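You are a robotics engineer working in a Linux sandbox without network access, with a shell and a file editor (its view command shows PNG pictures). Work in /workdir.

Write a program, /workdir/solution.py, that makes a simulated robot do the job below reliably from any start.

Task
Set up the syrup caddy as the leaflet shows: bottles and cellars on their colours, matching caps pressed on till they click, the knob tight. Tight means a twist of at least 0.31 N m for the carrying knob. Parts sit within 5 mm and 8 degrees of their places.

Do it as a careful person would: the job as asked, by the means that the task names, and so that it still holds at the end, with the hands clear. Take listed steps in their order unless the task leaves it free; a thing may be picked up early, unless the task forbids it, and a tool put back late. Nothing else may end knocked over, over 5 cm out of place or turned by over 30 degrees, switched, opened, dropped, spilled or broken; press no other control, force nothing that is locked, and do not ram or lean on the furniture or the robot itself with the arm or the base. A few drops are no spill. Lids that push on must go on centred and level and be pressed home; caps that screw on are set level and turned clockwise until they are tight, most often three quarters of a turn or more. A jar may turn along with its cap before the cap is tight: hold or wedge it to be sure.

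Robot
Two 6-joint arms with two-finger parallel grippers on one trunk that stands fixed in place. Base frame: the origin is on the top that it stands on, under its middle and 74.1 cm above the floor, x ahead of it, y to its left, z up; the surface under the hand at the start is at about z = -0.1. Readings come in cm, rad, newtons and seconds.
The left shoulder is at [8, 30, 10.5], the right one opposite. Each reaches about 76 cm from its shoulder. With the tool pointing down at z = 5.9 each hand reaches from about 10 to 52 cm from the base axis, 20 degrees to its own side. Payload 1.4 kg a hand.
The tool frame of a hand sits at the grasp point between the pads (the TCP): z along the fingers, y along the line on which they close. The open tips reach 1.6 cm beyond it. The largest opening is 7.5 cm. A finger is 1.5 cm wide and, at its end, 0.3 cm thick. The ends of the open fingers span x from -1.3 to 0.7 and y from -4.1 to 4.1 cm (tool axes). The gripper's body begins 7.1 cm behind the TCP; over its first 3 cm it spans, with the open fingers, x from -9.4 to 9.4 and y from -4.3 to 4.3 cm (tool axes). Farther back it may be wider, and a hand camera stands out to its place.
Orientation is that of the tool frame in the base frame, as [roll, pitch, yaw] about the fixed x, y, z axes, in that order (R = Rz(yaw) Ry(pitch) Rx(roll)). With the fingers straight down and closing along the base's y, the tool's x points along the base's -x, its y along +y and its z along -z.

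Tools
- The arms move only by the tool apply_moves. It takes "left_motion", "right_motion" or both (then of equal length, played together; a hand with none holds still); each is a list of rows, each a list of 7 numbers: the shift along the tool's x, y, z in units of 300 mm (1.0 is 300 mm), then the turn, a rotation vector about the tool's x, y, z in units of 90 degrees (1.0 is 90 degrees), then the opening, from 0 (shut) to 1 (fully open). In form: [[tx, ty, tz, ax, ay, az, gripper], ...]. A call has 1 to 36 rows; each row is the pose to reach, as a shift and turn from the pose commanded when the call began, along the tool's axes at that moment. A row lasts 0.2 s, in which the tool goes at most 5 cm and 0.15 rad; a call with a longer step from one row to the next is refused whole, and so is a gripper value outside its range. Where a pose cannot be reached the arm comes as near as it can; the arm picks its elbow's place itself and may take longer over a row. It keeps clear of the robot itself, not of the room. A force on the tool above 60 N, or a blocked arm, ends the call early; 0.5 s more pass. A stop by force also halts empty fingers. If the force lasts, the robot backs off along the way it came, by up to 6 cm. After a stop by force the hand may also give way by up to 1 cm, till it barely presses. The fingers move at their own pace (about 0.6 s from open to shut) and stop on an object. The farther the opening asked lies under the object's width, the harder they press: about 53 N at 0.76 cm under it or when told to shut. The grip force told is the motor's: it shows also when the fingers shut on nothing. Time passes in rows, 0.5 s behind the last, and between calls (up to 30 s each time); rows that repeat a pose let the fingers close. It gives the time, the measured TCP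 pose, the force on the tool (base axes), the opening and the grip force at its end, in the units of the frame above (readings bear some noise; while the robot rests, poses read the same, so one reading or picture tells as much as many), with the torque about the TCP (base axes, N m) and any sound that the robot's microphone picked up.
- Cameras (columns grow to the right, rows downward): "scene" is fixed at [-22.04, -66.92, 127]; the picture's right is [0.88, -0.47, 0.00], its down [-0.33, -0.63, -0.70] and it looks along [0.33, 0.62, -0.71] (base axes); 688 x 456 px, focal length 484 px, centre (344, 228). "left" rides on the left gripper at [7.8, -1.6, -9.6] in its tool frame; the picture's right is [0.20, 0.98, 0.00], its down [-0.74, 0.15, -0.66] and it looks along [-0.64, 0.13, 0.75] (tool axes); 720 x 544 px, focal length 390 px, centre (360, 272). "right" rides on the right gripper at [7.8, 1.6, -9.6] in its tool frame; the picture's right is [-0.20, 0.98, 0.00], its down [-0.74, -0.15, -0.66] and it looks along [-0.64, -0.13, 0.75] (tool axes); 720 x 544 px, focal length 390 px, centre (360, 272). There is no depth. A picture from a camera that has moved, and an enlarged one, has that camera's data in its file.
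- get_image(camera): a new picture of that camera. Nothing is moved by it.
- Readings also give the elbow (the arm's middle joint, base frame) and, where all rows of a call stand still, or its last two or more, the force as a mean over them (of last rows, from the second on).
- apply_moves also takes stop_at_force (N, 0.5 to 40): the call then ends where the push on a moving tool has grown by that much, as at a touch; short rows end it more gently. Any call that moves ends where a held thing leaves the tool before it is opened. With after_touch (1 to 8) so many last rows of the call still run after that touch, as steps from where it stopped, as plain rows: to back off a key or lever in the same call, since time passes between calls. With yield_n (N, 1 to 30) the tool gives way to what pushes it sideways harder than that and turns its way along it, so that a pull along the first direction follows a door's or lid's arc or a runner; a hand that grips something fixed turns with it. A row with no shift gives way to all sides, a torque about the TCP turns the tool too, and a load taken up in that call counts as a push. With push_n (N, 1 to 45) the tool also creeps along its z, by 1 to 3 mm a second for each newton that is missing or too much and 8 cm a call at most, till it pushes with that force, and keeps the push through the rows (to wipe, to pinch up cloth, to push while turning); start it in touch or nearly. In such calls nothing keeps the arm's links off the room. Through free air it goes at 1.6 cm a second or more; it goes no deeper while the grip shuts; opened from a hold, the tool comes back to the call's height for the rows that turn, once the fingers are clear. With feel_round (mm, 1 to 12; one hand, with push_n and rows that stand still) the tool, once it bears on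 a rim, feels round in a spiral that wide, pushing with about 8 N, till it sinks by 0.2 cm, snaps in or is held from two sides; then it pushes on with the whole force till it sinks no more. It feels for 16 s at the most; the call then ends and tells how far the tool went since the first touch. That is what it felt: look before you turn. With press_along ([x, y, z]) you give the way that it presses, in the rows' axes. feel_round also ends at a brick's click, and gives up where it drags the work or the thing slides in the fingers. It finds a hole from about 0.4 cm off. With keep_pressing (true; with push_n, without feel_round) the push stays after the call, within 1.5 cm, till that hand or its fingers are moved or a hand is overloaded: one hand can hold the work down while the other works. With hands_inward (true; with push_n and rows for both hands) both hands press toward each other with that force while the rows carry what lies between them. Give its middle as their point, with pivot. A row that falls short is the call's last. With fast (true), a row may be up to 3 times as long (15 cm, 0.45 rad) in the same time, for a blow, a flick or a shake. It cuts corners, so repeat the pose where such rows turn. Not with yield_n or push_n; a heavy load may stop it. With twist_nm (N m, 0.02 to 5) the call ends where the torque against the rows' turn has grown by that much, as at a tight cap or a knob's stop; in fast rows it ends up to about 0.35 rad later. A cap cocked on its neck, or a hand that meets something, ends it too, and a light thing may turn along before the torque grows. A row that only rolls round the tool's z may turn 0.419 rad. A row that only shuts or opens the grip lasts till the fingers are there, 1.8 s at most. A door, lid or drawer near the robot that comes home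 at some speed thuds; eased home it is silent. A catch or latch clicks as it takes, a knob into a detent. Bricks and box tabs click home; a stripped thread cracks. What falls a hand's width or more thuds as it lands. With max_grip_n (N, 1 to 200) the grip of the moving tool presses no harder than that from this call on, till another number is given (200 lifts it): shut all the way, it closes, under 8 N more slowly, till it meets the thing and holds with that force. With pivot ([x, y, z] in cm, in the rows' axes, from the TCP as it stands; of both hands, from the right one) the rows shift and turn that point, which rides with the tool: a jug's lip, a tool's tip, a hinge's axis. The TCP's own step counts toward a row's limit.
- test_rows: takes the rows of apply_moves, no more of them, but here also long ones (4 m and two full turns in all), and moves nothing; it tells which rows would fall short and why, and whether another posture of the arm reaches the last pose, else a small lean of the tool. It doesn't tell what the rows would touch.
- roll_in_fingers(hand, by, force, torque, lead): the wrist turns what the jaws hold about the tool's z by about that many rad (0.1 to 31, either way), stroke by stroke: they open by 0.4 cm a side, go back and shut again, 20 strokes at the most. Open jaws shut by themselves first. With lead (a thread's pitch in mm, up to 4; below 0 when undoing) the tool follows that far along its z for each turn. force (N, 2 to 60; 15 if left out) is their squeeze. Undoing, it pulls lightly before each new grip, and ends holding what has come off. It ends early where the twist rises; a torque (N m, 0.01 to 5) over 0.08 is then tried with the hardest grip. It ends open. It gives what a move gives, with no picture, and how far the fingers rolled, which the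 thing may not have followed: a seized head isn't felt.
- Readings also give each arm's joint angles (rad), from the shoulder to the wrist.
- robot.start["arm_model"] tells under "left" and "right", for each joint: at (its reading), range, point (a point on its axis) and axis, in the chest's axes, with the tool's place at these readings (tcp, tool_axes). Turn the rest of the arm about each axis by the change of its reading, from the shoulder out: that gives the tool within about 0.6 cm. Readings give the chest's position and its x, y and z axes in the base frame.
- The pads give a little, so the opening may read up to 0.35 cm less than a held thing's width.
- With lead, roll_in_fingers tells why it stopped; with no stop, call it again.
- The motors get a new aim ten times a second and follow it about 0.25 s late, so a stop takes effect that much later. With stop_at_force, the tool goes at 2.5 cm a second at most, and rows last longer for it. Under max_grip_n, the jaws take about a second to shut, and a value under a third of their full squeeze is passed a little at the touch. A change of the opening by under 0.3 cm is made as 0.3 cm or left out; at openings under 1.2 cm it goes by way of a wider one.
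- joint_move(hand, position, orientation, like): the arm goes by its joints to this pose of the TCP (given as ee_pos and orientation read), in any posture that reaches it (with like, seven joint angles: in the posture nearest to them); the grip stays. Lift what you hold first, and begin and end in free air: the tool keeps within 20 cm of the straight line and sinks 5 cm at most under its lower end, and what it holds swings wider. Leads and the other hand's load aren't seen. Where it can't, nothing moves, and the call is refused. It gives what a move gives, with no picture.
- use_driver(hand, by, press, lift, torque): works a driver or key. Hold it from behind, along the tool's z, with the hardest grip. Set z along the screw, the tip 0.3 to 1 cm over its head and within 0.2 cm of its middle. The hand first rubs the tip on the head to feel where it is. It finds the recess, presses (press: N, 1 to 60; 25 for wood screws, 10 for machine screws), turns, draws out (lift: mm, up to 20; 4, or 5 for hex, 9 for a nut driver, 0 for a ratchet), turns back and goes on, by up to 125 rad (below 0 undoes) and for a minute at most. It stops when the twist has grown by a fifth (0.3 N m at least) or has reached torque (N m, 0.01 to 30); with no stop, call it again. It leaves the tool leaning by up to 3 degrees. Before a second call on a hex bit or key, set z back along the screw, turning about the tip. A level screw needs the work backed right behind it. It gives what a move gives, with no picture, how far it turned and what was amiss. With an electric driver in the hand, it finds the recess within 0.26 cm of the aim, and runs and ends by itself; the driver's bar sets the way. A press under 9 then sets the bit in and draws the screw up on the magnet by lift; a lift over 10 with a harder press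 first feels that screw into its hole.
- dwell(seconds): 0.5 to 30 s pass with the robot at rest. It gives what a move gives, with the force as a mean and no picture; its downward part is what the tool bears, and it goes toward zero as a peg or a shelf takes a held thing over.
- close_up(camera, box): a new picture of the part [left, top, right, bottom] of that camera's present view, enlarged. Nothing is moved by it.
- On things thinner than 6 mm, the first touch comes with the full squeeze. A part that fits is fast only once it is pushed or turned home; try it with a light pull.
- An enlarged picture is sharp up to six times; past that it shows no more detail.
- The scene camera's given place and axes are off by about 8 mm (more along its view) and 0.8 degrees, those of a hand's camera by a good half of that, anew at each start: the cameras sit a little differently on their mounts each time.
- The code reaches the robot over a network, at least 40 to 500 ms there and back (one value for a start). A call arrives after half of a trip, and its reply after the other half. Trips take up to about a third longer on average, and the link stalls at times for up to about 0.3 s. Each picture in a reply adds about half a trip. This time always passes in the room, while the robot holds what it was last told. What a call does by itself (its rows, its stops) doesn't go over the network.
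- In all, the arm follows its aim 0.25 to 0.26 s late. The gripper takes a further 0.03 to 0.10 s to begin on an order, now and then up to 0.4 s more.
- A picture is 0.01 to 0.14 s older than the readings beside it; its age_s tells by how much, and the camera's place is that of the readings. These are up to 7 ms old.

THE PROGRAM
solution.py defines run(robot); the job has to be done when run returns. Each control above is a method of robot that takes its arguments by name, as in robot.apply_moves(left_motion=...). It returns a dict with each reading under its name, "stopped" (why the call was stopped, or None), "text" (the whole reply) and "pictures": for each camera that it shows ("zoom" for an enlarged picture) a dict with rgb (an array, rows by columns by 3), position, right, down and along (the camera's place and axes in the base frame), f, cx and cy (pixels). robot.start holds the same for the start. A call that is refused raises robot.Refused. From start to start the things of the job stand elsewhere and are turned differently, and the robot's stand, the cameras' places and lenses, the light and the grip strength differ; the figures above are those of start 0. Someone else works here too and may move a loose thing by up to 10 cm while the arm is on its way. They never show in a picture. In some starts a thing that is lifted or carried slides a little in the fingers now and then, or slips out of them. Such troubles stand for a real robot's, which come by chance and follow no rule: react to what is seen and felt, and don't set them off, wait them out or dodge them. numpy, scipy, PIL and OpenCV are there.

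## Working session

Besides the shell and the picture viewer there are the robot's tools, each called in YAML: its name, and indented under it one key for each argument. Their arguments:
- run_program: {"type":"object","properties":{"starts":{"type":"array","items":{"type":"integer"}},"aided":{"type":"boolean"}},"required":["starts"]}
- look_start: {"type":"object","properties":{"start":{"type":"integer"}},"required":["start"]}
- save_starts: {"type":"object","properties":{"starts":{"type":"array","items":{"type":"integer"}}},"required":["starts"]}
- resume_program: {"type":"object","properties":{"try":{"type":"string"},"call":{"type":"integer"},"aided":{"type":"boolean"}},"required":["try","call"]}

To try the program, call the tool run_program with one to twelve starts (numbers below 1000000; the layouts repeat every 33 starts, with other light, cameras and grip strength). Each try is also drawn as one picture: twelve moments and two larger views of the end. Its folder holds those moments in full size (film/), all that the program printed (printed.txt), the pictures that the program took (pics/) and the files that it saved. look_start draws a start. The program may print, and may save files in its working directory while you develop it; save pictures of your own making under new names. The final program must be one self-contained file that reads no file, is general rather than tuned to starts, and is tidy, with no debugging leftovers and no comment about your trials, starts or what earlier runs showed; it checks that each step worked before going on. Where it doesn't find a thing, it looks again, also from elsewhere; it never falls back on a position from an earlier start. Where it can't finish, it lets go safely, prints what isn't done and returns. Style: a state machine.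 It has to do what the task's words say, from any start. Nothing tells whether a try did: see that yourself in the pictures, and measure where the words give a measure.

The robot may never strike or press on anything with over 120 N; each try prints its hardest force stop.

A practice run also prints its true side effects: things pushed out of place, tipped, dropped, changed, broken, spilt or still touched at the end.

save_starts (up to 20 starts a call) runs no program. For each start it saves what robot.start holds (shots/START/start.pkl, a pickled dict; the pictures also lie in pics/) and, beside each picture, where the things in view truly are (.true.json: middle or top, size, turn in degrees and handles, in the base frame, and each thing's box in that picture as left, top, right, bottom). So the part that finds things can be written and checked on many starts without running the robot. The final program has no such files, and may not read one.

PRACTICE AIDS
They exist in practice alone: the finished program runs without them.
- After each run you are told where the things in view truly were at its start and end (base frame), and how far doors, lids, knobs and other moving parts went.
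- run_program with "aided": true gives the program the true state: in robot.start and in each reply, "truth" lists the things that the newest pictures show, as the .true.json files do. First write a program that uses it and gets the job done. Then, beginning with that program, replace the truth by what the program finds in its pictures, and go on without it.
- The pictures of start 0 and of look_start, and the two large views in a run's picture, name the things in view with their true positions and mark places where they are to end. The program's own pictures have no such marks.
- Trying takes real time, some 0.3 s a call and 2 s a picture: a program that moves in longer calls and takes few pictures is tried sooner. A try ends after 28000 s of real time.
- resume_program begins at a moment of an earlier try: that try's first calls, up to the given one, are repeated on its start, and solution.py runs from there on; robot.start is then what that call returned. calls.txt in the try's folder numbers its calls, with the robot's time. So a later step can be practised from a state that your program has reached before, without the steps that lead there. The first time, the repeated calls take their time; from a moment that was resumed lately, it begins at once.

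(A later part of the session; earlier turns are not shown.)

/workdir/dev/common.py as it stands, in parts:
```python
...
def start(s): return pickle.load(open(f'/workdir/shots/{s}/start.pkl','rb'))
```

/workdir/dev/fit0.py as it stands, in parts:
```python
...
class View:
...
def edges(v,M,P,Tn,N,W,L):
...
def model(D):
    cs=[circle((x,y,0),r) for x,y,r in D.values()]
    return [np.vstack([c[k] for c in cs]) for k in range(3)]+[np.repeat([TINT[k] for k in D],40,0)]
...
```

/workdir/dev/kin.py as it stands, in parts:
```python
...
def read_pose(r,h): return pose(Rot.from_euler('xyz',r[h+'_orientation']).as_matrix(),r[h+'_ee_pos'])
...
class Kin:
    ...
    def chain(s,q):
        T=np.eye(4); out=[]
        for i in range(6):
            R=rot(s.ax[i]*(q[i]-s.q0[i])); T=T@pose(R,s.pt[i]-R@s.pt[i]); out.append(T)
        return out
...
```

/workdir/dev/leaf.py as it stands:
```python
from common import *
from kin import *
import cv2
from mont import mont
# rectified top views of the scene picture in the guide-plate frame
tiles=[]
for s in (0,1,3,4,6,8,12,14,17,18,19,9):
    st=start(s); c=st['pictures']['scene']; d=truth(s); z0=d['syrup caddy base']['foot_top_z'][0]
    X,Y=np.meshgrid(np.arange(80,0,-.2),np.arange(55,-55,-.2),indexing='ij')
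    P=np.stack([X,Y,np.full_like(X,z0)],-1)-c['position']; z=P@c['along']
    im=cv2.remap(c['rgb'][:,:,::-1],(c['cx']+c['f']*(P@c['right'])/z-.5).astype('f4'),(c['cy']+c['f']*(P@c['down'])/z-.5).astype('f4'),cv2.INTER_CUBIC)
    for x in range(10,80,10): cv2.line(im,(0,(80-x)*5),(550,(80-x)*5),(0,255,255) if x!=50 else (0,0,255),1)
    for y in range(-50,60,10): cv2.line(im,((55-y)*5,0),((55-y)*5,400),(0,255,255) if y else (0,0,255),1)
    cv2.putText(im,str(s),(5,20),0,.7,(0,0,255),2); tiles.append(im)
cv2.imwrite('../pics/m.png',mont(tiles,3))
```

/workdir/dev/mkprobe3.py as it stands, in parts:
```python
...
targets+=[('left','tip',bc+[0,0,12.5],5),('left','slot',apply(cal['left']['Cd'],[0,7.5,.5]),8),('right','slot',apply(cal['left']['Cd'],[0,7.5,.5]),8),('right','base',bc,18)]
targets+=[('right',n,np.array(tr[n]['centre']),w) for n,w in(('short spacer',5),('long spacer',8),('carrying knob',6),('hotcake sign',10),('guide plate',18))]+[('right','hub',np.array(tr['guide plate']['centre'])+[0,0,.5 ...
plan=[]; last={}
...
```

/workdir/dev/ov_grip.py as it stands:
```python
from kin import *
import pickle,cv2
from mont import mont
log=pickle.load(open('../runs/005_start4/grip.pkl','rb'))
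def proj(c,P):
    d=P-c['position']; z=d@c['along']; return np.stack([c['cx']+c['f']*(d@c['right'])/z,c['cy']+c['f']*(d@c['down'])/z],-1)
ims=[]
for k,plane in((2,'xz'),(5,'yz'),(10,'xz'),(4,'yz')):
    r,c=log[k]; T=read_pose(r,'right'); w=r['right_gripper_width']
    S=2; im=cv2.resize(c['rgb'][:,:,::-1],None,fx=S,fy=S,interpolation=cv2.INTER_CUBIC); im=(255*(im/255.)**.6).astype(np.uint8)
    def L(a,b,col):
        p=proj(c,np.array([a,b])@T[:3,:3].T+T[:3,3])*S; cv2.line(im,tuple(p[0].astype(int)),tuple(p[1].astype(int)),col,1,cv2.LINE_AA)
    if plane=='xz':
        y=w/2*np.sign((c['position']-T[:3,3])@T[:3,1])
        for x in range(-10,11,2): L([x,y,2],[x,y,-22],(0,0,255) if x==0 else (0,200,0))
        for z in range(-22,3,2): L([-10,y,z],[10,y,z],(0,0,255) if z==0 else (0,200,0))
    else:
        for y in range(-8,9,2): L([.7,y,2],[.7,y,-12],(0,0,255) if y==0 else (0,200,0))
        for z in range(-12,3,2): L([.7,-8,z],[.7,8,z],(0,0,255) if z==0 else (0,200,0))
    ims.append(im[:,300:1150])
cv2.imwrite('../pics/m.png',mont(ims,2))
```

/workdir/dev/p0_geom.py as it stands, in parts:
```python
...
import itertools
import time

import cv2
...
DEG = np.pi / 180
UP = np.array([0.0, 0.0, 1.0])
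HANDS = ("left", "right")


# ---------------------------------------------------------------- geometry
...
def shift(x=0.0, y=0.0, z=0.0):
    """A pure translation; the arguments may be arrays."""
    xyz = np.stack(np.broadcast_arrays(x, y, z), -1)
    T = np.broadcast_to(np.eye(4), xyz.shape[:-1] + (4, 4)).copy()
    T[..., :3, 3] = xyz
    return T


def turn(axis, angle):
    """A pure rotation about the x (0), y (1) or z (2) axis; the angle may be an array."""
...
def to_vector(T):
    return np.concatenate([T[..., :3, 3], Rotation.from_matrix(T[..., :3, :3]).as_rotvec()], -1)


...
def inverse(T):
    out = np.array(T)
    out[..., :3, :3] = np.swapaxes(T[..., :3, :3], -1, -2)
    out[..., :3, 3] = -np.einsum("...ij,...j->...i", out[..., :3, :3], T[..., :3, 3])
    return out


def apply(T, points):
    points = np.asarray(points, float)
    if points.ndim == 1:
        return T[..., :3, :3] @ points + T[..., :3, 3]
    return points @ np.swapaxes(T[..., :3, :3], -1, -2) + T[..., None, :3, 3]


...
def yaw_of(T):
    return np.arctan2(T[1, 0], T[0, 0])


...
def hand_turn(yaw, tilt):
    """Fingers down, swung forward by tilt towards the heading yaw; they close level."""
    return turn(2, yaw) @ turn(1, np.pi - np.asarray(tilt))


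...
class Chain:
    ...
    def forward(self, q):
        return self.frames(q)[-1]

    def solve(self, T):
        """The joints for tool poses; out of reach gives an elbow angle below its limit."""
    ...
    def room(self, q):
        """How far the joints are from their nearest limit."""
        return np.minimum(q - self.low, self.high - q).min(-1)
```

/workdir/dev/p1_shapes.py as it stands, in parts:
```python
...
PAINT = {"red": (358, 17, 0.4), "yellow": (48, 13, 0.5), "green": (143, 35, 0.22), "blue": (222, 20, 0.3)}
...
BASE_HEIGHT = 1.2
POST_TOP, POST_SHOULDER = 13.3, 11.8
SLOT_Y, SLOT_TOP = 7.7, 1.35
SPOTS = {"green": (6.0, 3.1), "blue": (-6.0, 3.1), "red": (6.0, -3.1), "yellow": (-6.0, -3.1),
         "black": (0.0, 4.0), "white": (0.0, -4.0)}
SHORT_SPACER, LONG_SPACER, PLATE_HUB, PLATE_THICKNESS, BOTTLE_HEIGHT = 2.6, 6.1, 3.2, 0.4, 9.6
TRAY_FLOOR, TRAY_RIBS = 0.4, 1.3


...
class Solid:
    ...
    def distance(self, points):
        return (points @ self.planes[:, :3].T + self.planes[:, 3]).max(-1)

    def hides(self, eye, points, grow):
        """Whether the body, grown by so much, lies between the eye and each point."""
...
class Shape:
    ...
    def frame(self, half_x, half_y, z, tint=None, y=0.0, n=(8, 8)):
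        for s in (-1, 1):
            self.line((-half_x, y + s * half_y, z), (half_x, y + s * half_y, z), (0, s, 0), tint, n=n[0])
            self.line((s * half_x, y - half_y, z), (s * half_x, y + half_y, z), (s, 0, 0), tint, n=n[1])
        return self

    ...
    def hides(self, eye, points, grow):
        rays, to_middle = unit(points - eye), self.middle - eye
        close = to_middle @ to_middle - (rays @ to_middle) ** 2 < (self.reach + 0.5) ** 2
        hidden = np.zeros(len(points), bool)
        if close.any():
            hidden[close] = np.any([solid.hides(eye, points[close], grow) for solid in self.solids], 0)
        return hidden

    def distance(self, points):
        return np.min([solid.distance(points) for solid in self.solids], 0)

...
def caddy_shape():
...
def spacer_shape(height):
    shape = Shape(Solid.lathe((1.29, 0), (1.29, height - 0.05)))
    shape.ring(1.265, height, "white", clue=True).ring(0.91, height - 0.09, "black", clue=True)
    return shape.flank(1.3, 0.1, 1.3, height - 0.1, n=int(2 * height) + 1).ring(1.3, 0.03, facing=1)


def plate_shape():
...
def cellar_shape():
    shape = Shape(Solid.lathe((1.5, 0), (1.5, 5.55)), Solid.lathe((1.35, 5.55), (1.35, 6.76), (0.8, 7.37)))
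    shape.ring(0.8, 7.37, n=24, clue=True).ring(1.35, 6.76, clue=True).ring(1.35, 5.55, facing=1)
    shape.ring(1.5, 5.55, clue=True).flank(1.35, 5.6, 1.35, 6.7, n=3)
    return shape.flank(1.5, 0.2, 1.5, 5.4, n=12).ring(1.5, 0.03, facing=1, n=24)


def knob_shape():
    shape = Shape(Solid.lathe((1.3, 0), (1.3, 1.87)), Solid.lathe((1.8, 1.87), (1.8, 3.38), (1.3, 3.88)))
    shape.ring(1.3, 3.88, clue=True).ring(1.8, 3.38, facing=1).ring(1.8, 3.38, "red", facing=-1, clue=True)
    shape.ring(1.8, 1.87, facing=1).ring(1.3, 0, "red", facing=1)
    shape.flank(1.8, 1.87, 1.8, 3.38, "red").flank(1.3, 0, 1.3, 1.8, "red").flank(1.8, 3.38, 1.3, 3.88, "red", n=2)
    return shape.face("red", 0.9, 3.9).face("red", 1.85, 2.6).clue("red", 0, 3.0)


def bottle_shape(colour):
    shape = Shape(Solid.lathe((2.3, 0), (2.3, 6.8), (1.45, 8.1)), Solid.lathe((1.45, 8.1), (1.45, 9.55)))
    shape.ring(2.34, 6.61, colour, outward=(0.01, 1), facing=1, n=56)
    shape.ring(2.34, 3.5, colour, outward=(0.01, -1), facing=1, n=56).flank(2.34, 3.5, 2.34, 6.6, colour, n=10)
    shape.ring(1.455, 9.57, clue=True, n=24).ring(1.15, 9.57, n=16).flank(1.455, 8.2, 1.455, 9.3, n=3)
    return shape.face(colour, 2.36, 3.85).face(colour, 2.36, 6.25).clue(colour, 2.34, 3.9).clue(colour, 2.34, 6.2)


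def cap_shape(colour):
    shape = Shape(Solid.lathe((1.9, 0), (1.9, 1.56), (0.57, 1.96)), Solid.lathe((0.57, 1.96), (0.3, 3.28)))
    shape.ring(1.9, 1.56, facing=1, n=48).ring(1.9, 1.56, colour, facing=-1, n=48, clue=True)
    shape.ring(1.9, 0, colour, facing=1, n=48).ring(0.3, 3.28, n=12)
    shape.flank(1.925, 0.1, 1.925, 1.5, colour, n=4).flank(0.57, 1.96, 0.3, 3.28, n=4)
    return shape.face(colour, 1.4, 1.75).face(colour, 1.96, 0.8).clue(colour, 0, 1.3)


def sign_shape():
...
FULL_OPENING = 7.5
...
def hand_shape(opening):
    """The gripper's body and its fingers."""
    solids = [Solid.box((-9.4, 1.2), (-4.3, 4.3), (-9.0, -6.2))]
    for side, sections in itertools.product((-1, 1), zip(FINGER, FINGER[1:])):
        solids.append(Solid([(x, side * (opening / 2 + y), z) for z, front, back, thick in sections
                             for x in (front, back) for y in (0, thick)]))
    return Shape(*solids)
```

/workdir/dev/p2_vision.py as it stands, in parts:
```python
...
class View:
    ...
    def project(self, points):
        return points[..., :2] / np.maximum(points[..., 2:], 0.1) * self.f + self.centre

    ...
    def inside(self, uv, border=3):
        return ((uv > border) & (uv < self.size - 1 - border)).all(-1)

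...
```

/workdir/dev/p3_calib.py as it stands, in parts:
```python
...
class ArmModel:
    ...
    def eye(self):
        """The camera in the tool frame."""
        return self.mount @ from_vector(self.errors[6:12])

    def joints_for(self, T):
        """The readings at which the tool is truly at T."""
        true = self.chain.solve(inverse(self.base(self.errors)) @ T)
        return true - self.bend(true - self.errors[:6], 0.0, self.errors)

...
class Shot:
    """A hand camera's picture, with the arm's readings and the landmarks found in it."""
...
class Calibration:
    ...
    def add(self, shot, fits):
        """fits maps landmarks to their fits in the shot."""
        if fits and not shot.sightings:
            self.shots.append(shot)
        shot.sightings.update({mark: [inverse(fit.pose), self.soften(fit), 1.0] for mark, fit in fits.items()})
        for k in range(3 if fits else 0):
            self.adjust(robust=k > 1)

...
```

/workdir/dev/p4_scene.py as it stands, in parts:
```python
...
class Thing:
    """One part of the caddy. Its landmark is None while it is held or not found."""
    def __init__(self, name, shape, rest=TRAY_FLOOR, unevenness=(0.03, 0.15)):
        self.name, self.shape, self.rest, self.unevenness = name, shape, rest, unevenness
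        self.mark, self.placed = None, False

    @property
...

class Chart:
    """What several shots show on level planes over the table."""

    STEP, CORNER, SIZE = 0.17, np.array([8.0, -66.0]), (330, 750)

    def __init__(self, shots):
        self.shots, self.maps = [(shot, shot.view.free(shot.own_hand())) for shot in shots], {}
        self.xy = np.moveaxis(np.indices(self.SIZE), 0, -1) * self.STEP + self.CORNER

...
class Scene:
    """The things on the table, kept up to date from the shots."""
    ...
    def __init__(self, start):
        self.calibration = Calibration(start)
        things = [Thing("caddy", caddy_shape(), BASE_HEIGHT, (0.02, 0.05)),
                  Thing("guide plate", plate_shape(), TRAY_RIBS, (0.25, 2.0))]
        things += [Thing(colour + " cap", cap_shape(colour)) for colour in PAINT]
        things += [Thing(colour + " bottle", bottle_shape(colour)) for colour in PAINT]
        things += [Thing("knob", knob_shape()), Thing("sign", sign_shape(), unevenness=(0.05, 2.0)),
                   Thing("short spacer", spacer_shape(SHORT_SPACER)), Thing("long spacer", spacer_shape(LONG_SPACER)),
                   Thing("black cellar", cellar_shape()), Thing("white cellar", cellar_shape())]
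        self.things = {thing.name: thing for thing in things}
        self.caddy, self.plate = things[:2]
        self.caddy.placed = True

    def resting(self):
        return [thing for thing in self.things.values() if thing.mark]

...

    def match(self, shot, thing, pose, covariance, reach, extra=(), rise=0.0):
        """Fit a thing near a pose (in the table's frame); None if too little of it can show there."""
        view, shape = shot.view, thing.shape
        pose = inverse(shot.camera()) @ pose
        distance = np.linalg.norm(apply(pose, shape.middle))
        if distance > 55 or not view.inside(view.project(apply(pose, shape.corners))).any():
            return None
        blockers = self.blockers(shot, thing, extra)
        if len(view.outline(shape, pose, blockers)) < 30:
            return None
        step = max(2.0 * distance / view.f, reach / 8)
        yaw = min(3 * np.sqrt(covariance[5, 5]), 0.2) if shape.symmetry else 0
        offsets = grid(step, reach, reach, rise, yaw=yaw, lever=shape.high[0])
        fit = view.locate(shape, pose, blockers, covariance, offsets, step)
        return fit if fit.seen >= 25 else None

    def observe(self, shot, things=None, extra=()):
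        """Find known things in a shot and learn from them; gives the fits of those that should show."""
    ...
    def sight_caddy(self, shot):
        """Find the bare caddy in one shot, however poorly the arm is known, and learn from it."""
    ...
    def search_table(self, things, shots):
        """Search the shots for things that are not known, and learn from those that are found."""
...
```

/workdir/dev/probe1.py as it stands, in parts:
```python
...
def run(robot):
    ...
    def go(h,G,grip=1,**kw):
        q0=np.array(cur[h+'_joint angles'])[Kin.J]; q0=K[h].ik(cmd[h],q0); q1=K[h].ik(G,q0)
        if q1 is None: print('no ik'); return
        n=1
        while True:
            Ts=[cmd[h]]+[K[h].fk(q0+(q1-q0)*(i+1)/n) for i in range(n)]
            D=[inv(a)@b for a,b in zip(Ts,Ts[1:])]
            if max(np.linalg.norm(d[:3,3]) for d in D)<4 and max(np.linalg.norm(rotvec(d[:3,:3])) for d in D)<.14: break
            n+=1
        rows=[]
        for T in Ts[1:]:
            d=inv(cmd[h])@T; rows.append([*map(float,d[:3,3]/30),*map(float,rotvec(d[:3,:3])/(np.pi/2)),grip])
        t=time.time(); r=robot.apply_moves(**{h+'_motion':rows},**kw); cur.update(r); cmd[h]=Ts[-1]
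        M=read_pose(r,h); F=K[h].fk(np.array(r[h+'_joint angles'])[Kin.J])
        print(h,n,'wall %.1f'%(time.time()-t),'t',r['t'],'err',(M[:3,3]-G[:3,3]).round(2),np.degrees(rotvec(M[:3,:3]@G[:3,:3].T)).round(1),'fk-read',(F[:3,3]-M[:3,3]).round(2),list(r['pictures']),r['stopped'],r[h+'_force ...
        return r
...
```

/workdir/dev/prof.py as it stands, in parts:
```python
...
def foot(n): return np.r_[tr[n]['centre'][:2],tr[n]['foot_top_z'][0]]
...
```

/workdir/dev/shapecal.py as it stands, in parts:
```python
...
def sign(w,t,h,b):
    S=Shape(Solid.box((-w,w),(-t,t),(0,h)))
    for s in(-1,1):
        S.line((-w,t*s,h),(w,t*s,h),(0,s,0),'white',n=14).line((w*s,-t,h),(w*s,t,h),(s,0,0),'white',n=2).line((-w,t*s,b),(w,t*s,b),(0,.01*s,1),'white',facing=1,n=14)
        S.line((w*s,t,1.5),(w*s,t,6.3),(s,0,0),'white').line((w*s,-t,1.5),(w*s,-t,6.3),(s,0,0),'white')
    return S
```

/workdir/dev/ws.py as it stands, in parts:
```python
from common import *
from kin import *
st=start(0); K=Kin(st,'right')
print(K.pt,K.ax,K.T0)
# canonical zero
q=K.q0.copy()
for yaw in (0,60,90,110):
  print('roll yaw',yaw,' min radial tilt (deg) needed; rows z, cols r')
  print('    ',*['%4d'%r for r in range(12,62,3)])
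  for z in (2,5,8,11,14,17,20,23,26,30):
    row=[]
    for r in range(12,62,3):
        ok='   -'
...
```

```bash
cd /workdir/dev; mkdir -p old; mv err?.py fit0.py k?.py kin.py leaf.py mkprobe3.py ov_grip.py prof*.py t?.py ws.py probe*.py *.pkl old/
cat > p5_arm.py <<'EOF'
from p4_scene import *  # DEV


# ---------------------------------------------------------------- the arms

class Trouble(Exception):
    """A step did not work; the job looks at the table again and goes on from what it finds."""


class Arm:
    """Moves one arm by its joint angles, and knows what it holds."""

    ROW_UNITS = np.r_[[30.0] * 3, [np.pi / 2] * 3]
    STIFFNESS = np.array([80.0, 80.0, 80.0, 5.0, 5.0, 5.0])    # N m per rad
    SIDESTEP = np.array([0.6, 0, 0, 0, 0.8, 0.8]) * DEG        # takes up the friction of the level joints

    def __init__(self, robot, hand, model):
        self.robot, self.hand, self.model, self.chain = robot, hand, model, model.chain
        self.reply = robot.start
        self.aim, self.aim_known = self.joints(), False
        self.opening = FULL_OPENING
        self.load, self.load_pose = None, None      # the thing in the fingers, and its pose in the tool frame

    def joints(self):
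        return self.chain.solve(read_pose(self.reply, self.hand))

    def lag(self):
        return self.aim - self.joints()

    def tool(self):
        return self.model.tool(self.joints(), self.lag())

    def width(self):
        return self.reply[self.hand + "_gripper_width"]

    def force(self):
        return np.array(self.reply[self.hand + "_force"])

    def shoot(self):
        picture = self.robot.get_image(camera=self.hand)["pictures"][self.hand]
        keep(self, picture)  # DEV
        return Shot(picture, self.model, self.aim, self.width())

    def play(self, path, **options):
        """Command these joint angles, a row each; False if the robot ended the motion early."""
        path = np.clip(path, self.chain.low + 0.003, self.chain.high - 0.003)
        while len(path):
            moves = to_vector(inverse(self.chain.forward(self.aim)) @ self.chain.forward(path[:36]))
            count = np.argmax(np.r_[np.linalg.norm(moves[:, 3:], axis=1) > 2.7, True])
            rows = np.c_[moves[:count] / self.ROW_UNITS, np.full(count, self.opening / FULL_OPENING)]
            self.reply = self.robot.apply_moves(**{self.hand + "_motion": rows.tolist()}, **options)
            heard(self)  # DEV
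            if self.reply["stopped"]:
                self.aim, self.aim_known = self.joints(), False
                return False
            self.aim, path = path[count - 1], path[count:]
        return True

    def rows(self, nodes, pace):
        """Rows from the present aim through the nodes, at most pace cm a row, easing in and out."""
        nodes = np.vstack([self.aim, nodes])
        at = np.linspace(0, len(nodes) - 1, 8 * len(nodes) - 7)
        dense = np.array([np.interp(at, np.arange(len(nodes)), joint) for joint in nodes.T]).T
        poses = self.chain.forward(dense)
        moves = to_vector(inverse(poses[:-1]) @ poses[1:])
        length = np.maximum(np.linalg.norm(moves[:, :3], axis=1), 30 * np.linalg.norm(moves[:, 3:], axis=1)) + 1e-6
        gone = np.cumsum(length) - length / 2
        pace = np.minimum(np.repeat(np.broadcast_to(pace, len(nodes) - 1), 8), 4.0)
        rows = np.r_[0, np.cumsum(length / np.minimum(pace, np.sqrt(0.1 + 2 * np.minimum(gone, length.sum() - gone))))]
        ticks = np.linspace(0, rows[-1], int(rows[-1]) + 2)[1:]
        return np.array([np.interp(ticks, rows, joint) for joint in dense.T]).T

    def move(self, nodes, pace):
        if not self.play(self.rows(nodes, pace)):
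            raise Trouble(self.reply["stopped"])

    def line(self, T, start, end):
        """The joint angles along a vertical line, from so far above T to so far above it."""
        return self.model.joints_for(shift(z=np.linspace(start, end, int(abs(end - start)) + 2)) @ T)

    def rise(self, height, pace=1.5):
        """Go straight up from the present aim, as far as the joints allow."""
        path = self.line(self.model.tool(self.aim), 0, height)
        path = path + self.aim - path[0]
        allowed = np.cumprod(self.chain.room(path[1:]) > min(0.005, self.chain.room(self.aim))).sum()
        self.move(path[:allowed + 1], pace)

    def restate_aim(self):
        """After a stop the robot's aim is not known exactly: give it anew, in free air."""
        q = np.clip(self.joints(), self.chain.low + 0.03, self.chain.high - 0.03)
        T = self.chain.forward(q)
        self.reply = self.robot.joint_move(hand=self.hand, position=T[:3, 3].tolist(),
                                           orientation=Rotation.from_matrix(T[:3, :3]).as_euler("xyz").tolist(),
                                           like=self.reply[self.hand + "_joint angles"])
        heard(self)  # DEV
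        self.aim, self.aim_known = q, not self.reply["stopped"]

    def miss(self, T, point):
        return apply(self.tool(), point) - apply(T, point)

    def settle(self, T, point, tolerance, tries=5):
        """Come down to T, always the same way, till the point on the tool is where it should be on the level."""
        path = self.line(T, 0.7, 0)
        lag = np.clip(self.lag(), -0.1, 0.1)
        for k in range(tries):
            miss = self.miss(T, point)
            trace("   settle", miss, self.lag() / DEG)  # DEV
            if np.hypot(*miss[:2]) < tolerance and abs(miss[2]) < 0.2:
                break
            lag = lag + (self.lag() - lag) / max(k, 1) * (k > 0)
            self.move(np.vstack([path[0] + self.SIDESTEP, path[-1]]) + lag, (0.7, 0.3))

    def open(self, opening):
        self.opening, self.load = min(opening, FULL_OPENING), None
        self.play([self.aim])

    def shut(self, force):
        self.opening = 0.0
        self.play([self.aim] * 3, max_grip_n=force)
EOF
cat > p6_plan.py <<'EOF'
from p5_arm import *  # DEV


# ---------------------------------------------------------------- planning

class Step:
    """One part of the leaflet: its seat in the caddy's frame, and how it gets there."""

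    def __init__(self, name, seat, gates, grips, let_go=0.0):
        self.name, self.seat = name, shift(*seat)
        self.gates = [gate - seat[2] for gate in gates]     # heights over the seat where it may catch
        self.grips = grips                                  # height, width and side of each way to hold it
        self.let_go = let_go                                # the most that it may slide down the post by itself


STEPS = ([Step("short spacer", (0, 0, 0), (POST_TOP, POST_SHOULDER), [(1.6, 2.6, None), (2.1, 2.6, None)], 8.0),
          Step("guide plate", (0, 0, SHORT_SPACER), (POST_TOP, POST_SHOULDER), [(2.0, 2.6, None)], 5.0)]
         + [Step(colour + " cellar", (*SPOTS[colour], 0), (PLATE_TOP,), [(4.9, 3.0, None), (6.5, 2.7, None)])
            for colour in ("black", "white")]
         + [Step("long spacer", (0, 0, SHORT_SPACER + PLATE_HUB), (POST_TOP, POST_SHOULDER), [(4.5, 2.6, None)], 2.0),
            Step("knob", (0, 0, KNOB_SEAT), (POST_TOP,), [(2.7, 3.6, None)])]
         + [Step(colour + " bottle", (*SPOTS[colour], 0), (PLATE_TOP,), [(5.6, 4.6, None), (9.0, 2.9, None)])
            for colour in ("green", "blue", "red", "yellow")]
         + [Step(colour + " cap", (*SPOTS[colour], CAP_SEAT), (BOTTLE_HEIGHT,), [(1.2, 3.8, None), (1.6, 3.8, None)])
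            for colour in ("green", "blue", "red", "yellow")]
         + [Step("sign", (0, SLOT_Y, 0), (SLOT_TOP,), [(6.2, 0.4, 0.0), (6.2, 6.0, np.pi / 2)])])

PAD = np.array([-0.25, 0.0, 0.8])   # the point between the pads, in the tool frame, where things are held
HOVER = 1.2                         # how far over its first gate a part is lined up


class Grasp:
    """How an arm takes a part and sets it in: the tool's poses in the part's frame and in its seat's."""

    def __init__(self, score, arm, width, taking, setting, lift, let_go):
        self.score, self.arm, self.width, self.taking, self.setting = score, arm, width, taking, setting
        self.lift, self.let_go = lift, let_go


class Planner:
    """Finds postures and paths that keep clear of the things, the other arm and what stands round them."""

    FAR = 4.0       # clearances beyond this are all alike
    STANDS = np.array([(0, 0, 2, 7), (6, 30, 2, 7), (6, -30, 2, 7), (6, 30, 10, 6), (6, -30, 10, 6)])

    def __init__(self, scene, arms, start):
        self.scene, self.arms = scene, arms
        self.random = np.random.default_rng(0)
        self.views = {arm: View(start["pictures"][arm.hand]) for arm in arms}
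        # Until the table is surveyed the hands stay high and near: planes, with the allowed side positive.
        self.walls = np.array([(0, 0, 1, -16.5), (-1, 0, 0, 42), (0, -1, 0, 46), (0, 1, 0, 48)], float)
        self.trays = []

    def fence(self):
        """Keep to the room over the things: the leaflet stands behind them, and anything may lie beside them."""
        things = self.scene.resting()
        spots = {thing: apply(thing.pose, thing.shape.corners)[:, :2] for thing in things}
        everything = np.vstack(list(spots.values()))
        behind = [np.r_[-x, -y, 0.36, 2.5 - offset] / 1.06 for x, y, offset in ConvexHull(everything).equations if x > 0.8]
        self.walls = np.array(behind + [(0, -1, 0, max(46, everything[:, 1].max() + 14)),
                                        (0, 1, 0, max(48, 16 - everything[:, 1].min()))])
        self.trays = [(ConvexHull(np.vstack(group)).equations, rim) for rim in TRAY_RIMS
                      if (group := [spots[thing] for thing in things if thing.rim == rim])]

    def ground(self, points):
        """How high the ground may be: a tray's floor among its things, its rim round them, cloths farther out."""
        heights = [np.interp((points[:, :2] @ edges[:, :2].T + edges[:, 2]).max(1), (0.1, 0.7, 5, 12),
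                             (TRAY_FLOOR, rim, rim, 5)) for edges, rim in self.trays]
        return np.min(heights, 0) if heights else 0.0

    def links(self, frames):
        """Spheres along the arm's links, the upper arm's first."""
        at = [frame[..., None, :3, 3] for frame in frames[:4]]
        return np.concatenate([at[k] + np.linspace(1 / n, 1, n)[:, None] * (at[k + 1] - at[k])
                               for k, n in enumerate((5, 6, 2))], -2)

    def hand(self, arm, opening):
        """Spheres (x, y, z, radius) that cover the hand with its motor and camera, in the tool frame."""
        camera = apply(arm.model.mount, (0, 0, -1.1))
        skin = hand_shape(round(opening, 1)).skin()
        return np.vstack([np.linspace((-4.4, 0, -10, 2.9), (-4.4, 0, -17.5, 2.9), 4), np.r_[camera, 1.9],
                          np.linspace((-1.5, 0, -12, 1), np.r_[camera, 1], 6), np.c_[skin, np.zeros(len(skin))]])

    def spheres(self, arm, q):
        """A few large spheres round a whole arm."""
        frames = arm.model.frames(q)
        hand = np.array([(-4.4, 0, -7.5, 7.5), (-1, 0, -1.5, 5.5), (3, 0, -11, 3.5), (8.6, 0, -10.5, 3.7)])
        links = self.links(frames)
        return np.vstack([np.c_[links, np.full(len(links), 4.5)], np.c_[apply(frames[4], hand[:, :3]), hand[:, 3]]])

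    def clearance(self, arm, q, opening=None, ignore=None):
        """The least gap round the arm at each of these joint angles; with an opening given, the hand is empty."""
        local = self.hand(arm, max(arm.width(), arm.opening) if opening is None else opening)
        if arm.load and opening is None:
            skin = apply(arm.load_pose, arm.load.shape.skin())
            local = np.vstack([local, np.c_[skin, np.zeros(len(skin))]])
        frames = arm.model.frames(np.reshape(q, (-1, 6)))
        points = np.concatenate([apply(frames[4], local[:, :3]), self.links(frames)[:, 5:]], 1)
        radii = np.r_[local[:, 3], np.full(8, 3.8)]
        gaps = np.minimum(((points @ self.walls[:, :3].T + self.walls[:, 3]).min(-1) - radii).min(1), self.FAR)
        low, high = (points - radii[:, None]).min(1) - self.FAR, (points + radii[:, None]).max(1) + self.FAR

        def narrow(lowest, highest, distance):
            poses = np.flatnonzero(((low < highest) & (high > lowest)).all(1))
            reach = (radii + self.FAR)[:, None]
            pose, point = np.nonzero(((points[poses] < highest + reach) & (points[poses] > lowest - reach)).all(-1))
            if len(pose):
                np.minimum.at(gaps, poses[pose], distance(points[poses[pose], point]) - radii[point])

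        narrow(np.full(3, -99), np.array([99, 99, 3]), lambda p: p[:, 2] - self.ground(p) + 0.6)
        others = [self.spheres(other, other.aim) + (0, 0, 0, 2) for other in self.arms if other is not arm]
        for *centre, radius in np.vstack([self.STANDS] + others):
            narrow(np.subtract(centre, radius), np.add(centre, radius),
                   lambda p: np.linalg.norm(p - centre, axis=1) - radius)
        for thing in self.scene.resting():
            if thing is not ignore:
                corners = apply(thing.pose, thing.shape.corners)
                narrow(corners.min(0), corners.max(0), lambda p: thing.shape.distance(apply(inverse(thing.pose), p)))
        return gaps.reshape(np.shape(q)[:-1])

    def route(self, arm, goal):
        """Joint angles from the arm's aim to the goal, and the clearance at each; None if there is no way."""
        nodes, checked = np.array([arm.aim, goal]), {}
        ends = self.clearance(arm, nodes)
        for count in (0, 40, 80, 160):
            blend = self.random.uniform(-0.2, 1.2, (count, 1)).clip(0, 1)
            scatter = self.random.normal((0, -0.2, -0.05, -0.1, 0, 0), (0.15, 0.25, 0.25, 0.25, 0.1, 0.15), (count, 6))
            vias = (1 - blend) * arm.aim + blend * goal + scatter * self.random.uniform(0.1, 1.3, (count, 1))
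            vias = np.clip(vias, arm.chain.low + 0.08, arm.chain.high - 0.08)
            nodes = np.vstack([nodes, vias[self.clearance(arm, vias) > 2.2]]) if count else nodes
            lengths = np.linalg.norm((nodes[:, None] - nodes) * JOINT_LEVERS, axis=-1)
            costs = lengths + 3
            while True:
                for (a, b), leg in checked.items():
                    costs[a, b] = costs[a, b] if leg else 0
                before = dijkstra(costs, indices=0, return_predecessors=True)[1]
                order = [1]
                while before[order[0]] >= 0:
                    order.insert(0, before[order[0]])
                legs = list(zip(order, order[1:]))
                if not legs or len(checked) > 2 * count + 1:
                    break
                if all(leg in checked for leg in legs):
                    return [np.concatenate(part) for part in zip(*[checked[leg] for leg in legs])]
                a, b = next(leg for leg in legs if leg not in checked)
                path = np.linspace(nodes[a], nodes[b], int(lengths[a, b] / 1.5) + 2)[1:]
                away = np.linalg.norm((path[:, None] - nodes[:2]) * JOINT_LEVERS, axis=-1)
                gaps = self.clearance(arm, path)
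                needed = np.minimum((np.minimum(0.8 * ends, ends - 0.1) + 0.1 * away).min(1), 2.0)
                checked[a, b] = (path, gaps) if (gaps >= needed).all() else None
        return None

    def travel(self, arm, goal):
        route = self.route(arm, goal)
        if route is None:
            raise Trouble("there is no free way for the %s arm" % arm.hand)
        arm.move(route[0], np.clip(1.3 * ndimage.minimum_filter1d(route[1], 3), 1.0, 4.0))

    def park(self, arm):
        """Draw the arm back and swing it out of the other one's way."""
        outward = np.sign(arm.chain.foot[1]) * np.linspace(80, -20, 11) * DEG
        poses = shift(*arm.chain.foot) @ turn(2, outward) @ shift(19, 0, 23) @ hand_turn(0, 25 * DEG)
        postures = arm.chain.solve(poses)
        posture = postures[np.minimum(self.clearance(arm, postures), 2.5).argmax()]
        if np.abs(posture - arm.aim).max() > 0.01:
            self.travel(arm, posture)

    def sight(self, arm, cameras, points, distance):
        """How well each camera pose shows each point, as far as the hand leaves the view free."""
        view, local = self.views[arm], apply(inverse(cameras), points)
        free = view.free((hand_shape(round(arm.width(), 1)), inverse(arm.model.eye()), 0.4))
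        uv = view.project(local)
        shown = cv2.remap(free, uv.astype(np.float32), None, cv2.INTER_NEAREST) * view.inside(uv, 15)
        away = np.linalg.norm(local, axis=-1)
        steep = (cameras[:, None, 2, 3] - points[:, 2]) / away
        return shown * np.minimum(distance / away, 1) ** 2 * np.clip(steep / 0.7, 0, 1) ** 2

    def look(self, arm, points, weights, distance, earlier=()):
        """Take a shot of as much of the points as can be, from another side than the earlier shots."""
        count, uniform = 12000, self.random.uniform
        targets = points[self.random.choice(len(points), (count, 3), p=weights / weights.sum())].mean(1)
        cameras = (shift(*targets.T) @ turn(2, uniform(0, 2 * np.pi, count)) @ turn(1, uniform(120, 175, count) * DEG)
                   @ turn(2, uniform(0, 2 * np.pi, count)) @ shift(z=-distance * uniform(0.75, 1.35, count))
                   @ turn(0, uniform(-24, -10, count) * DEG))
        postures = arm.model.joints_for(cameras @ inverse(arm.model.eye()))
        usable = arm.model.room(postures) > 0.08
        cameras, postures = cameras[usable], postures[usable]
        if not len(postures):
            return None
        sight = self.sight(arm, cameras, points, distance) * weights / weights.sum()
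        merit = 1 - 0.0012 * np.linalg.norm((postures - arm.aim) * JOINT_LEVERS, axis=1)
        for shot in earlier:
            apart = to_vector(inverse(shot.camera()) @ cameras)
            merit *= 1 - 0.35 * np.exp(-(apart[:, :3] ** 2).sum(1) / 200) - 0.35 * np.exp(-(apart[:, 3:] ** 2).sum(1))
        order = np.argsort(-merit * sight.sum(1))[:400]
        order = order[self.clearance(arm, postures[order]) > 2.2][:25]
        scores = [merit[k] * sight[k] @ self.scene.unhidden(cameras[k, :3, 3], points) for k in order]
        for k in order[np.argsort(scores)[::-1]][:3]:
            if sight[k].any() and self.route(arm, postures[k]):
                self.travel(arm, postures[k])
                return arm.shoot()
        return None
EOF
python - <<'EOF'
import re
p='p1_shapes.py'; s=open(p).read()
s=s.replace("TRAY_FLOOR, TRAY_RIBS = 0.4, 1.3\n","PLATE_TOP, KNOB_SEAT, CAP_SEAT = SHORT_SPACER + PLATE_THICKNESS, SHORT_SPACER + PLATE_HUB + LONG_SPACER, 8.2\nTRAY_FLOOR, TRAY_RIBS, TRAY_RIMS = 0.4, 1.3, (1.1, 1.6)\n")
open(p,'w').write(s)
p='p0_geom.py'; s=open(p).read()
s=s.replace('HANDS = ("left", "right")\n','HANDS = ("left", "right")\nJOINT_LEVERS = np.array([35, 35, 35, 25, 25, 25])    # about how far the hand goes per rad of each joint\n')
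s=s.replace("import time\n","")
open(p,'w').write(s)
p='p4_scene.py'; s=open(p).read()
s=s.replace("""        self.mark, self.placed = None, False
""","""        self.rim = TRAY_RIMS[not name.endswith(("cap", "bottle", "cellar"))]
        self.mark, self.placed = None, False
""")
s=s.replace("        self.caddy.placed = True\n","        self.caddy.placed, self.caddy.rim = True, None\n")
s=s.replace("""    def match(self, shot""",'''    def unhidden(self, eye, points):
        """Which points are not behind any thing; points within a thing count as its own."""
        clear = np.ones(len(points), bool)
        for thing in self.resting():
            local = apply(inverse(thing.pose), np.vstack([points, eye]))
            clear &= ~thing.shape.hides(local[-1], local[:-1], 0.0) | (thing.shape.distance(local[:-1]) < 0.05)
        return clear

    def match(self, shot''')
open(p,'w').write(s)
EOF
cat > devtools.py <<'EOF'
# development aids (not part of the final program)
import pickle, time as _time, builtins, io, base64, zlib, copy, sys, os
import numpy as np, cv2
np.set_printoptions(precision=2, suppress=True, linewidth=220)
_LOG=[]; _T0=_time.time(); _STATE={'t':0,'calls':0,'n':0,'truth':{},'file':None,'live':False}
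def _fmt(a):
    if isinstance(a,(float,np.floating)): return '%.2f'%a
    return str(a)
def trace(*a):
    line='[%d|%.0f|%.0f] '%(_STATE['calls'],_STATE['t'],_time.process_time())+' '.join(map(_fmt,a))
    if _STATE['live']:
        with open('trace.txt','a') as f: f.write(line+'\n')
    else: print(line)
def heard(arm):
    r=arm.reply; _STATE['t']=r['t']
    extra=[l for l in r['text'].split('\n') if l.strip() and not l.startswith(('left_','right_','chest','t:','stops so far','left joints allow','right joints allow'))]
    if extra: trace('   heard',extra)
def keep(arm,picture):
    _STATE['n']+=1
    d=dict(hand=arm.hand,aim=arm.aim,width=arm.width(),pic=dict(picture,rgb=cv2.imencode('.png',picture['rgb'])[1]),truth=copy.deepcopy(_STATE['truth']),
           load=arm.load and arm.load.name,load_pose=arm.load_pose,errors=arm.model.errors.copy(),mount=arm.model.mount)
    pickle.dump(d,open('shot_%03d.pkl'%_STATE['n'],'wb')); trace('shot',_STATE['n'],arm.hand)
NAMES={'caddy':'syrup caddy base','yellow bottle':'maple syrup bottle','red bottle':'cherry syrup bottle','blue bottle':'blueberry syrup bottle','green bottle':'apple syrup bottle',
 'white cellar':'small salt cellar','black cellar':'small pepper cellar','guide plate':'guide plate','short spacer':'short spacer','long spacer':'long spacer','sign':'hotcake sign','knob':'carrying knob',
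 **{c+' cap':c+' pour cap' for c in('yellow','red','blue','green')}}
def true_of(name):
    t=_STATE['truth'].get(NAMES[name])
    if not t: return None
    p=np.array(t['centre'][:2]+[t['foot_top_z'][0]],float)
    if name=='caddy':
        a=np.radians(t['yaw']); p[:2]-=0.8*np.array([-np.sin(a),np.cos(a)])
    return np.r_[p,t['yaw'],t['tilt']]
class Counting:
    def __init__(self,robot):
        self._r=robot; self.start=robot.start; self.Refused=robot.Refused; _STATE['live']=True; self._note(robot.start)
    def _note(self,r):
        for t in r.get('truth') or []:
            if 'size' in t: _STATE['truth'][t['name']]=t
    def __getattr__(self,name):
        if name.startswith('_'): raise AttributeError(name)
        def call(**kw):
            _STATE['calls']+=1; r=getattr(self._r,name)(**kw); self._note(r); return r
        return call
class _Pickler(pickle.Pickler):
    def persistent_id(self,o):
        if isinstance(o,Counting): return ('robot',)
        if isinstance(o,type) and _G.get(o.__name__) is o and o.__module__==_G['Job'].__module__: return ('class',o.__name__)
        if type(o).__name__=='View': return ('view',o.f,tuple(o.centre))
        if type(o).__name__=='Step': return ('step',o.name)
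        if type(o).__name__=='Shape': return ('shape',self.shapes[id(o)])
def checkpoint(job,label):
    b=io.BytesIO(); p=_Pickler(b); p.shapes={id(t.shape):n for n,t in job.scene.things.items()}
    for arm in job.arms: arm.reply={k:v for k,v in arm.reply.items() if k!='pictures'}
    p.dump((job,label,dict(_STATE))); open('ckpt_%04d.pkl'%_STATE['calls'],'wb').write(b.getvalue()); trace('=====',label,job.step and job.step.name)
def restore(data,robot,g):
    class R: start=None
    shapes={t.name:t.shape for t in g['make_things']()}
    class U(pickle.Unpickler):
        def persistent_load(self,i):
            if i[0]=='robot': return robot
            if i[0]=='class': return g[i[1]]
            if i[0]=='view': return g['View'](dict(rgb=np.zeros((544,720,3),np.uint8),f=i[1],cx=i[2][0]+.5,cy=i[2][1]+.5))
            if i[0]=='step': return next(s for s in g['STEPS'] if s.name==i[1])
            return shapes[i[1]]
    job,label,state=U(io.BytesIO(data)).load(); state.pop('live'); _STATE.update(state)
    return job,label
_G=globals()
for _n in('trace','heard','keep','true_of','checkpoint'): setattr(builtins,_n,globals()[_n])
EOF
python - <<'EOF'
p='/workdir/dev/p4_scene.py'; s=open(p).read()
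a=s.index('        things = [Thing("caddy"'); b=s.index('        self.things = {thing.name')
s=s[:a]+'        things = make_things()\n'+s[b:]
s=s.replace('''class Chart:''','''def make_things():
    """The caddy's base, its plate and the other parts, the easiest to tell apart first."""
    return ([Thing("caddy", caddy_shape(), BASE_HEIGHT, (0.02, 0.05)),
             Thing("guide plate", plate_shape(), TRAY_RIBS, (0.25, 2.0))]
            + [Thing(colour + " cap", cap_shape(colour)) for colour in PAINT]
            + [Thing(colour + " bottle", bottle_shape(colour)) for colour in PAINT]
            + [Thing("knob", knob_shape()), Thing("sign", sign_shape(), unevenness=(0.05, 2.0)),
               Thing("short spacer", spacer_shape(SHORT_SPACER)), Thing("long spacer", spacer_shape(LONG_SPACER)),
               Thing("black cellar", cellar_shape()), Thing("white cellar", cellar_shape())])


class Chart:''')
open(p,'w').write(s)
EOF
cat > build.py <<'EOF'
"""build.py [final | dev [resume RUN CALL] [extra.py]]"""
import sys,glob,re,base64,zlib,os
os.chdir(os.path.dirname(os.path.abspath(__file__)))
args=sys.argv[1:]; final=args[:1]==['final']
out=[]
for f in sorted(glob.glob('p[0-9]_*.py')):
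    lines=[l for l in open(f).read().split('\n') if not re.match(r'from p\d_\w+ import',l)]
    if final: lines=[l for l in lines if not l.rstrip().endswith('# DEV')]
    out.append('\n'.join(lines).strip('\n'))
src='\n\n\n'.join(out)+'\n'
if not final:
    src+='\n'+open('devtools.py').read()+'\nCKPT=None\n'
    if 'resume' in args:
        k=args.index('resume'); run=glob.glob('../runs/%03d_*'%int(args[k+1]))[0]
        src+='CKPT=%r\n'%base64.b64encode(zlib.compress(open('%s/ckpt_%04d.pkl'%(run,int(args[k+2])),'rb').read()))
        print('try',os.path.basename(run),'call',args[k+2])
    src+='''
STOP=%r
def experiment(job,label): job.work(getattr(job,label))
def run(robot):
    robot=Counting(robot)
    if CKPT: job,label=restore(zlib.decompress(base64.b64decode(CKPT)),robot,globals())
    else:
        pickle.dump({k:v for k,v in robot.start.items()},open('start.pkl','wb')); job,label=Job(robot),'begin'
    try: experiment(job,label)
    except Exception:
        import traceback; trace(traceback.format_exc()); raise
'''%next((a[5:] for a in args if a.startswith('stop=')),None)
    for a in args:
        if a.endswith('.py'): src+=open(a).read()
compile(src,'solution.py','exec')
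open('../solution.py','w').write(src); print(len(src.split('\n')),'lines')
EOF
cat > p7_job.py <<'EOF'
from p6_plan import *  # DEV


# ----------------------------------------------------------------- the job

class Job:
    """A state machine: each state is a method that returns the next state."""

    TABLE = np.array([(x, y, 3.0) for x in np.arange(10, 60, 3) for y in np.arange(-60, 57, 3)])

    def __init__(self, robot):
        self.robot, self.scene = robot, Scene(robot.start)
        self.arms = [Arm(robot, hand, self.scene.calibration.models[hand]) for hand in HANDS]
        self.planner = Planner(self.scene, self.arms, robot.start)
        self.step, self.grasp = None, None

    def work(self, state):
        while state:
            checkpoint(self, state.__name__)  # DEV
            if STOP in (state.__name__, self.step and self.step.name): return  # DEV
            state = state()

    # ----- finding things

    def begin(self):
        """Raise the hands over all that stands on the table, and draw them back."""
        for arm in self.arms:
            raised = shift(*arm.chain.foot) @ turn(2, arm.aim[0]) @ shift(25, 0, 23) @ hand_turn(0, 25 * DEG)
            posture = arm.chain.solve(raised)
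            arm.move([posture, posture * (0, 1, 1, 1, 1, 1)], 4.0)
            arm.restate_aim()
            self.planner.park(arm)
        return self.calibrate

    def scan(self, arm, centre, width, shots):
        """One more shot of the table round a point, of the part that the shots have shown least."""
        weights = np.exp(-0.5 * (((self.TABLE[:, :2] - centre) / width) ** 2).sum(1))
        for shot in shots:
            weights *= 1 - 0.6 * self.planner.sight(arm, shot.camera()[None], self.TABLE, 27)[0]
        return self.planner.look(arm, self.TABLE[weights > 0.02 * weights.max()],
                                 weights[weights > 0.02 * weights.max()], 27, shots[-3:])

    def calibrate(self):
        """Each arm finds the caddy's base and views it from several sides, which shows its own errors."""
        caddy = self.scene.caddy
        marks = np.vstack(caddy.shape.edges)[::3, :3]
        self.shots = []
        for arm in self.arms:
            shots, sighted = [], 0
            while sighted < 5:
                if len(shots) > 14:
                    raise Trouble("the caddy's base was not found")
                if caddy.mark and (sighted == len(shots) or len(shots) % 2):
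                    shot = self.planner.look(arm, apply(caddy.pose, marks), np.ones(len(marks)), 26, shots)
                else:
                    shot = self.scan(arm, caddy.pose[:2, 3] if caddy.mark else (30, 0), (8, 11), shots)
                if shot is None:
                    raise Trouble("the caddy's base is out of sight")
                shots.append(shot)
                sighted += self.scene.sight_caddy(shot)
            side = np.sign(arm.chain.foot[1])
            self.shots += shots
            tray = []
            for _ in range(5):
                tray.append(self.scan(arm, caddy.pose[:2, 3] + (7, 25 * side), (10, 8), tray))
            self.shots += tray
            self.planner.park(arm)
        return self.survey

    def survey(self):
        scene = self.scene
        for shot in self.shots:
            if not shot.sightings:
                scene.observe(shot)
        scene.search_table([thing for thing in scene.things.values() if not thing.mark], self.shots)
        for thing in scene.things.values():  # DEV
            trace(thing.name, thing.mark and np.r_[thing.pose[:3, 3], yaw_of(thing.pose) / DEG], true_of(thing.name))  # DEV
        return None


def run(robot):
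    job = Job(robot)
    job.work(job.begin)
EOF
python build.py dev
```

```text
1506 lines
```

run_program:
  starts: [12]
  aided: true

```text
start 12: the program ran to its end; ended at 0 s after 0 calls; force stops 0; side effects: none; picture: runs/009_start12/film.png
truly, at the start (base frame, cm): syrup caddy base middle [30.6, 4.5, 7.2], turned -90.0 degrees; maple syrup bottle middle [48.2, 21.4, 5.1], turned -92.0 degrees; cherry syrup bottle middle [48.7, 35.4, 5.1], turned -92.0 degrees; blueberry syrup bottle middle [48.5, 28.4, 5.1], turned -92.0 degrees; apple syrup bottle middle [28.0, 24.8, 5.1], turned -137.0 degrees; small salt cellar middle [31.0, 31.1, 4.0], turned -76.0 degrees; small pepper cellar middle [28.5, 37.7, 4.0], turned 67.0 degrees; guide plate middle [44.6, -20.5, 2.8], turned -92.0 degrees; short spacer middle [28.9, -14.1, 1.6], turned -176.0 degrees; long spacer middle [26.6, -18.3, 3.4], turned -17.0 degrees; hotcake sign middle [27.2, -24.5, 4.1], turned -92.0 degrees; yellow pour cap middle [36.7, 35.8, 2.0], turned -92.0 degrees; red pour cap middle [34.9, 22.6, 2.0], turned 39.0 degrees; blue pour cap middle [36.5, 28.8, 2.0], turned -92.0 degrees; green pour cap middle [42.3, 24.6, 2.0], turned -92.0 degrees; carrying knob middle [33.1, -26.7, 2.3], turned -92.0 degrees
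truly, at the end (base frame, cm): syrup caddy base middle [30.6, 4.5, 7.2], turned -90.0 degrees; maple syrup bottle middle [48.2, 21.4, 5.1], turned -92.0 degrees; cherry syrup bottle middle [48.7, 35.4, 5.1], turned -92.0 degrees; blueberry syrup bottle middle [48.5, 28.4, 5.1], turned -92.0 degrees; apple syrup bottle middle [28.0, 24.8, 5.1], turned -137.0 degrees; small salt cellar middle [31.0, 31.1, 4.0], turned -76.0 degrees; small pepper cellar middle [28.5, 37.7, 4.0], turned 67.0 degrees; guide plate middle [44.6, -20.5, 2.8], turned -92.0 degrees; short spacer middle [28.9, -14.1, 1.6], turned -176.0 degrees; long spacer middle [26.6, -18.3, 3.4], turned -17.0 degrees; hotcake sign middle [27.2, -24.5, 4.1], turned -92.0 degrees; yellow pour cap middle [36.7, 35.8, 2.0], turned -92.0 degrees; red pour cap middle [34.9, 22.6, 2.0], turned 39.0 degrees; blue pour cap middle [36.5, 28.8, 2.0], turned -92.0 degrees; green pour cap middle [42.3, 24.6, 2.0], turned -92.0 degrees; carrying knob middle [33.1, -26.7, 2.3], turned -92.0 degrees
```

```bash
cd /workdir/dev; sed -i "s/startswith('stop=')),None)/startswith('stop=')),'-')/" build.py; python build.py dev; ls ../runs/009_start12
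```

```text
1506 lines
ckpt_0000.pkl
film
film.png
pics
printed.txt
solution.py
start.pkl
trace.txt
```

run_program:
  starts: [12]
  aided: true

```text
start 12: the program crashed; ended at 9 s after 6 calls; force stops 0; side effects: none; picture: runs/010_start12/film.png
truly, at the start (base frame, cm): syrup caddy base middle [30.6, 4.5, 7.2], turned -90.0 degrees; maple syrup bottle middle [48.2, 21.4, 5.1], turned -92.0 degrees; cherry syrup bottle middle [48.7, 35.4, 5.1], turned -92.0 degrees; blueberry syrup bottle middle [48.5, 28.4, 5.1], turned -92.0 degrees; apple syrup bottle middle [28.0, 24.8, 5.1], turned -137.0 degrees; small salt cellar middle [31.0, 31.1, 4.0], turned -76.0 degrees; small pepper cellar middle [28.5, 37.7, 4.0], turned 67.0 degrees; guide plate middle [44.6, -20.5, 2.8], turned -92.0 degrees; short spacer middle [28.9, -14.1, 1.6], turned -176.0 degrees; long spacer middle [26.6, -18.3, 3.4], turned -17.0 degrees; hotcake sign middle [27.2, -24.5, 4.1], turned -92.0 degrees; yellow pour cap middle [36.7, 35.8, 2.0], turned -92.0 degrees; red pour cap middle [34.9, 22.6, 2.0], turned 39.0 degrees; blue pour cap middle [36.5, 28.8, 2.0], turned -92.0 degrees; green pour cap middle [42.3, 24.6, 2.0], turned -92.0 degrees; carrying knob middle [33.1, -26.7, 2.3], turned -92.0 degrees
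truly, at the end (base frame, cm): syrup caddy base middle [30.6, 4.5, 7.2], turned -90.0 degrees; maple syrup bottle middle [48.2, 21.4, 5.1], turned -92.0 degrees; cherry syrup bottle middle [48.7, 35.4, 5.1], turned -92.0 degrees; blueberry syrup bottle middle [48.5, 28.4, 5.1], turned -92.0 degrees; apple syrup bottle middle [28.0, 24.8, 5.1], turned -137.0 degrees; small salt cellar middle [31.0, 31.1, 4.0], turned -76.0 degrees; small pepper cellar middle [28.5, 37.7, 4.0], turned 67.0 degrees; guide plate middle [44.6, -20.5, 2.8], turned -92.0 degrees; short spacer middle [28.9, -14.1, 1.6], turned -176.0 degrees; long spacer middle [26.6, -18.3, 3.4], turned -17.0 degrees; hotcake sign middle [27.2, -24.5, 4.1], turned -92.0 degrees; yellow pour cap middle [36.7, 35.8, 2.0], turned -92.0 degrees; red pour cap middle [34.9, 22.6, 2.0], turned 39.0 degrees; blue pour cap middle [36.5, 28.8, 2.0], turned -92.0 degrees; green pour cap middle [42.3, 24.6, 2.0], turned -92.0 degrees; carrying knob middle [33.1, -26.7, 2.3], turned -92.0 degrees
Traceback (most recent call last):
  File "solution.py", line 1503, in run
    try: experiment(job,label)
         ~~~~~~~~~~^^^^^^^^^^^
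  File "solution.py", line 1497, in experiment
    def experiment(job,label): job.work(getattr(job,label))
                               ~~~~~~~~^^^^^^^^^^^^^^^^^^^^
  File "solution.py", line 1361, in work
    state = state()
  File "solution.py", line 1398, in calibrate
    raise Trouble("the caddy's base is out of sight")
<run_path>.Trouble: the caddy's base is out of sight
```

```bash
cd /workdir/runs/010_start12; cut -c1-220 trace.txt
```

```text
[0|0|0] ===== begin None
[6|9|0] ===== calibrate None
[6|9|1] Traceback (most recent call last):
  File "solution.py", line 1503, in run
    try: experiment(job,label)
         ~~~~~~~~~~^^^^^^^^^^^
  File "solution.py", line 1497, in experiment
    def experiment(job,label): job.work(getattr(job,label))
                               ~~~~~~~~^^^^^^^^^^^^^^^^^^^^
  File "solution.py", line 1361, in work
    state = state()
  File "solution.py", line 1398, in calibrate
    raise Trouble("the caddy's base is out of sight")
<run_path>.Trouble: the caddy's base is out of sight
```

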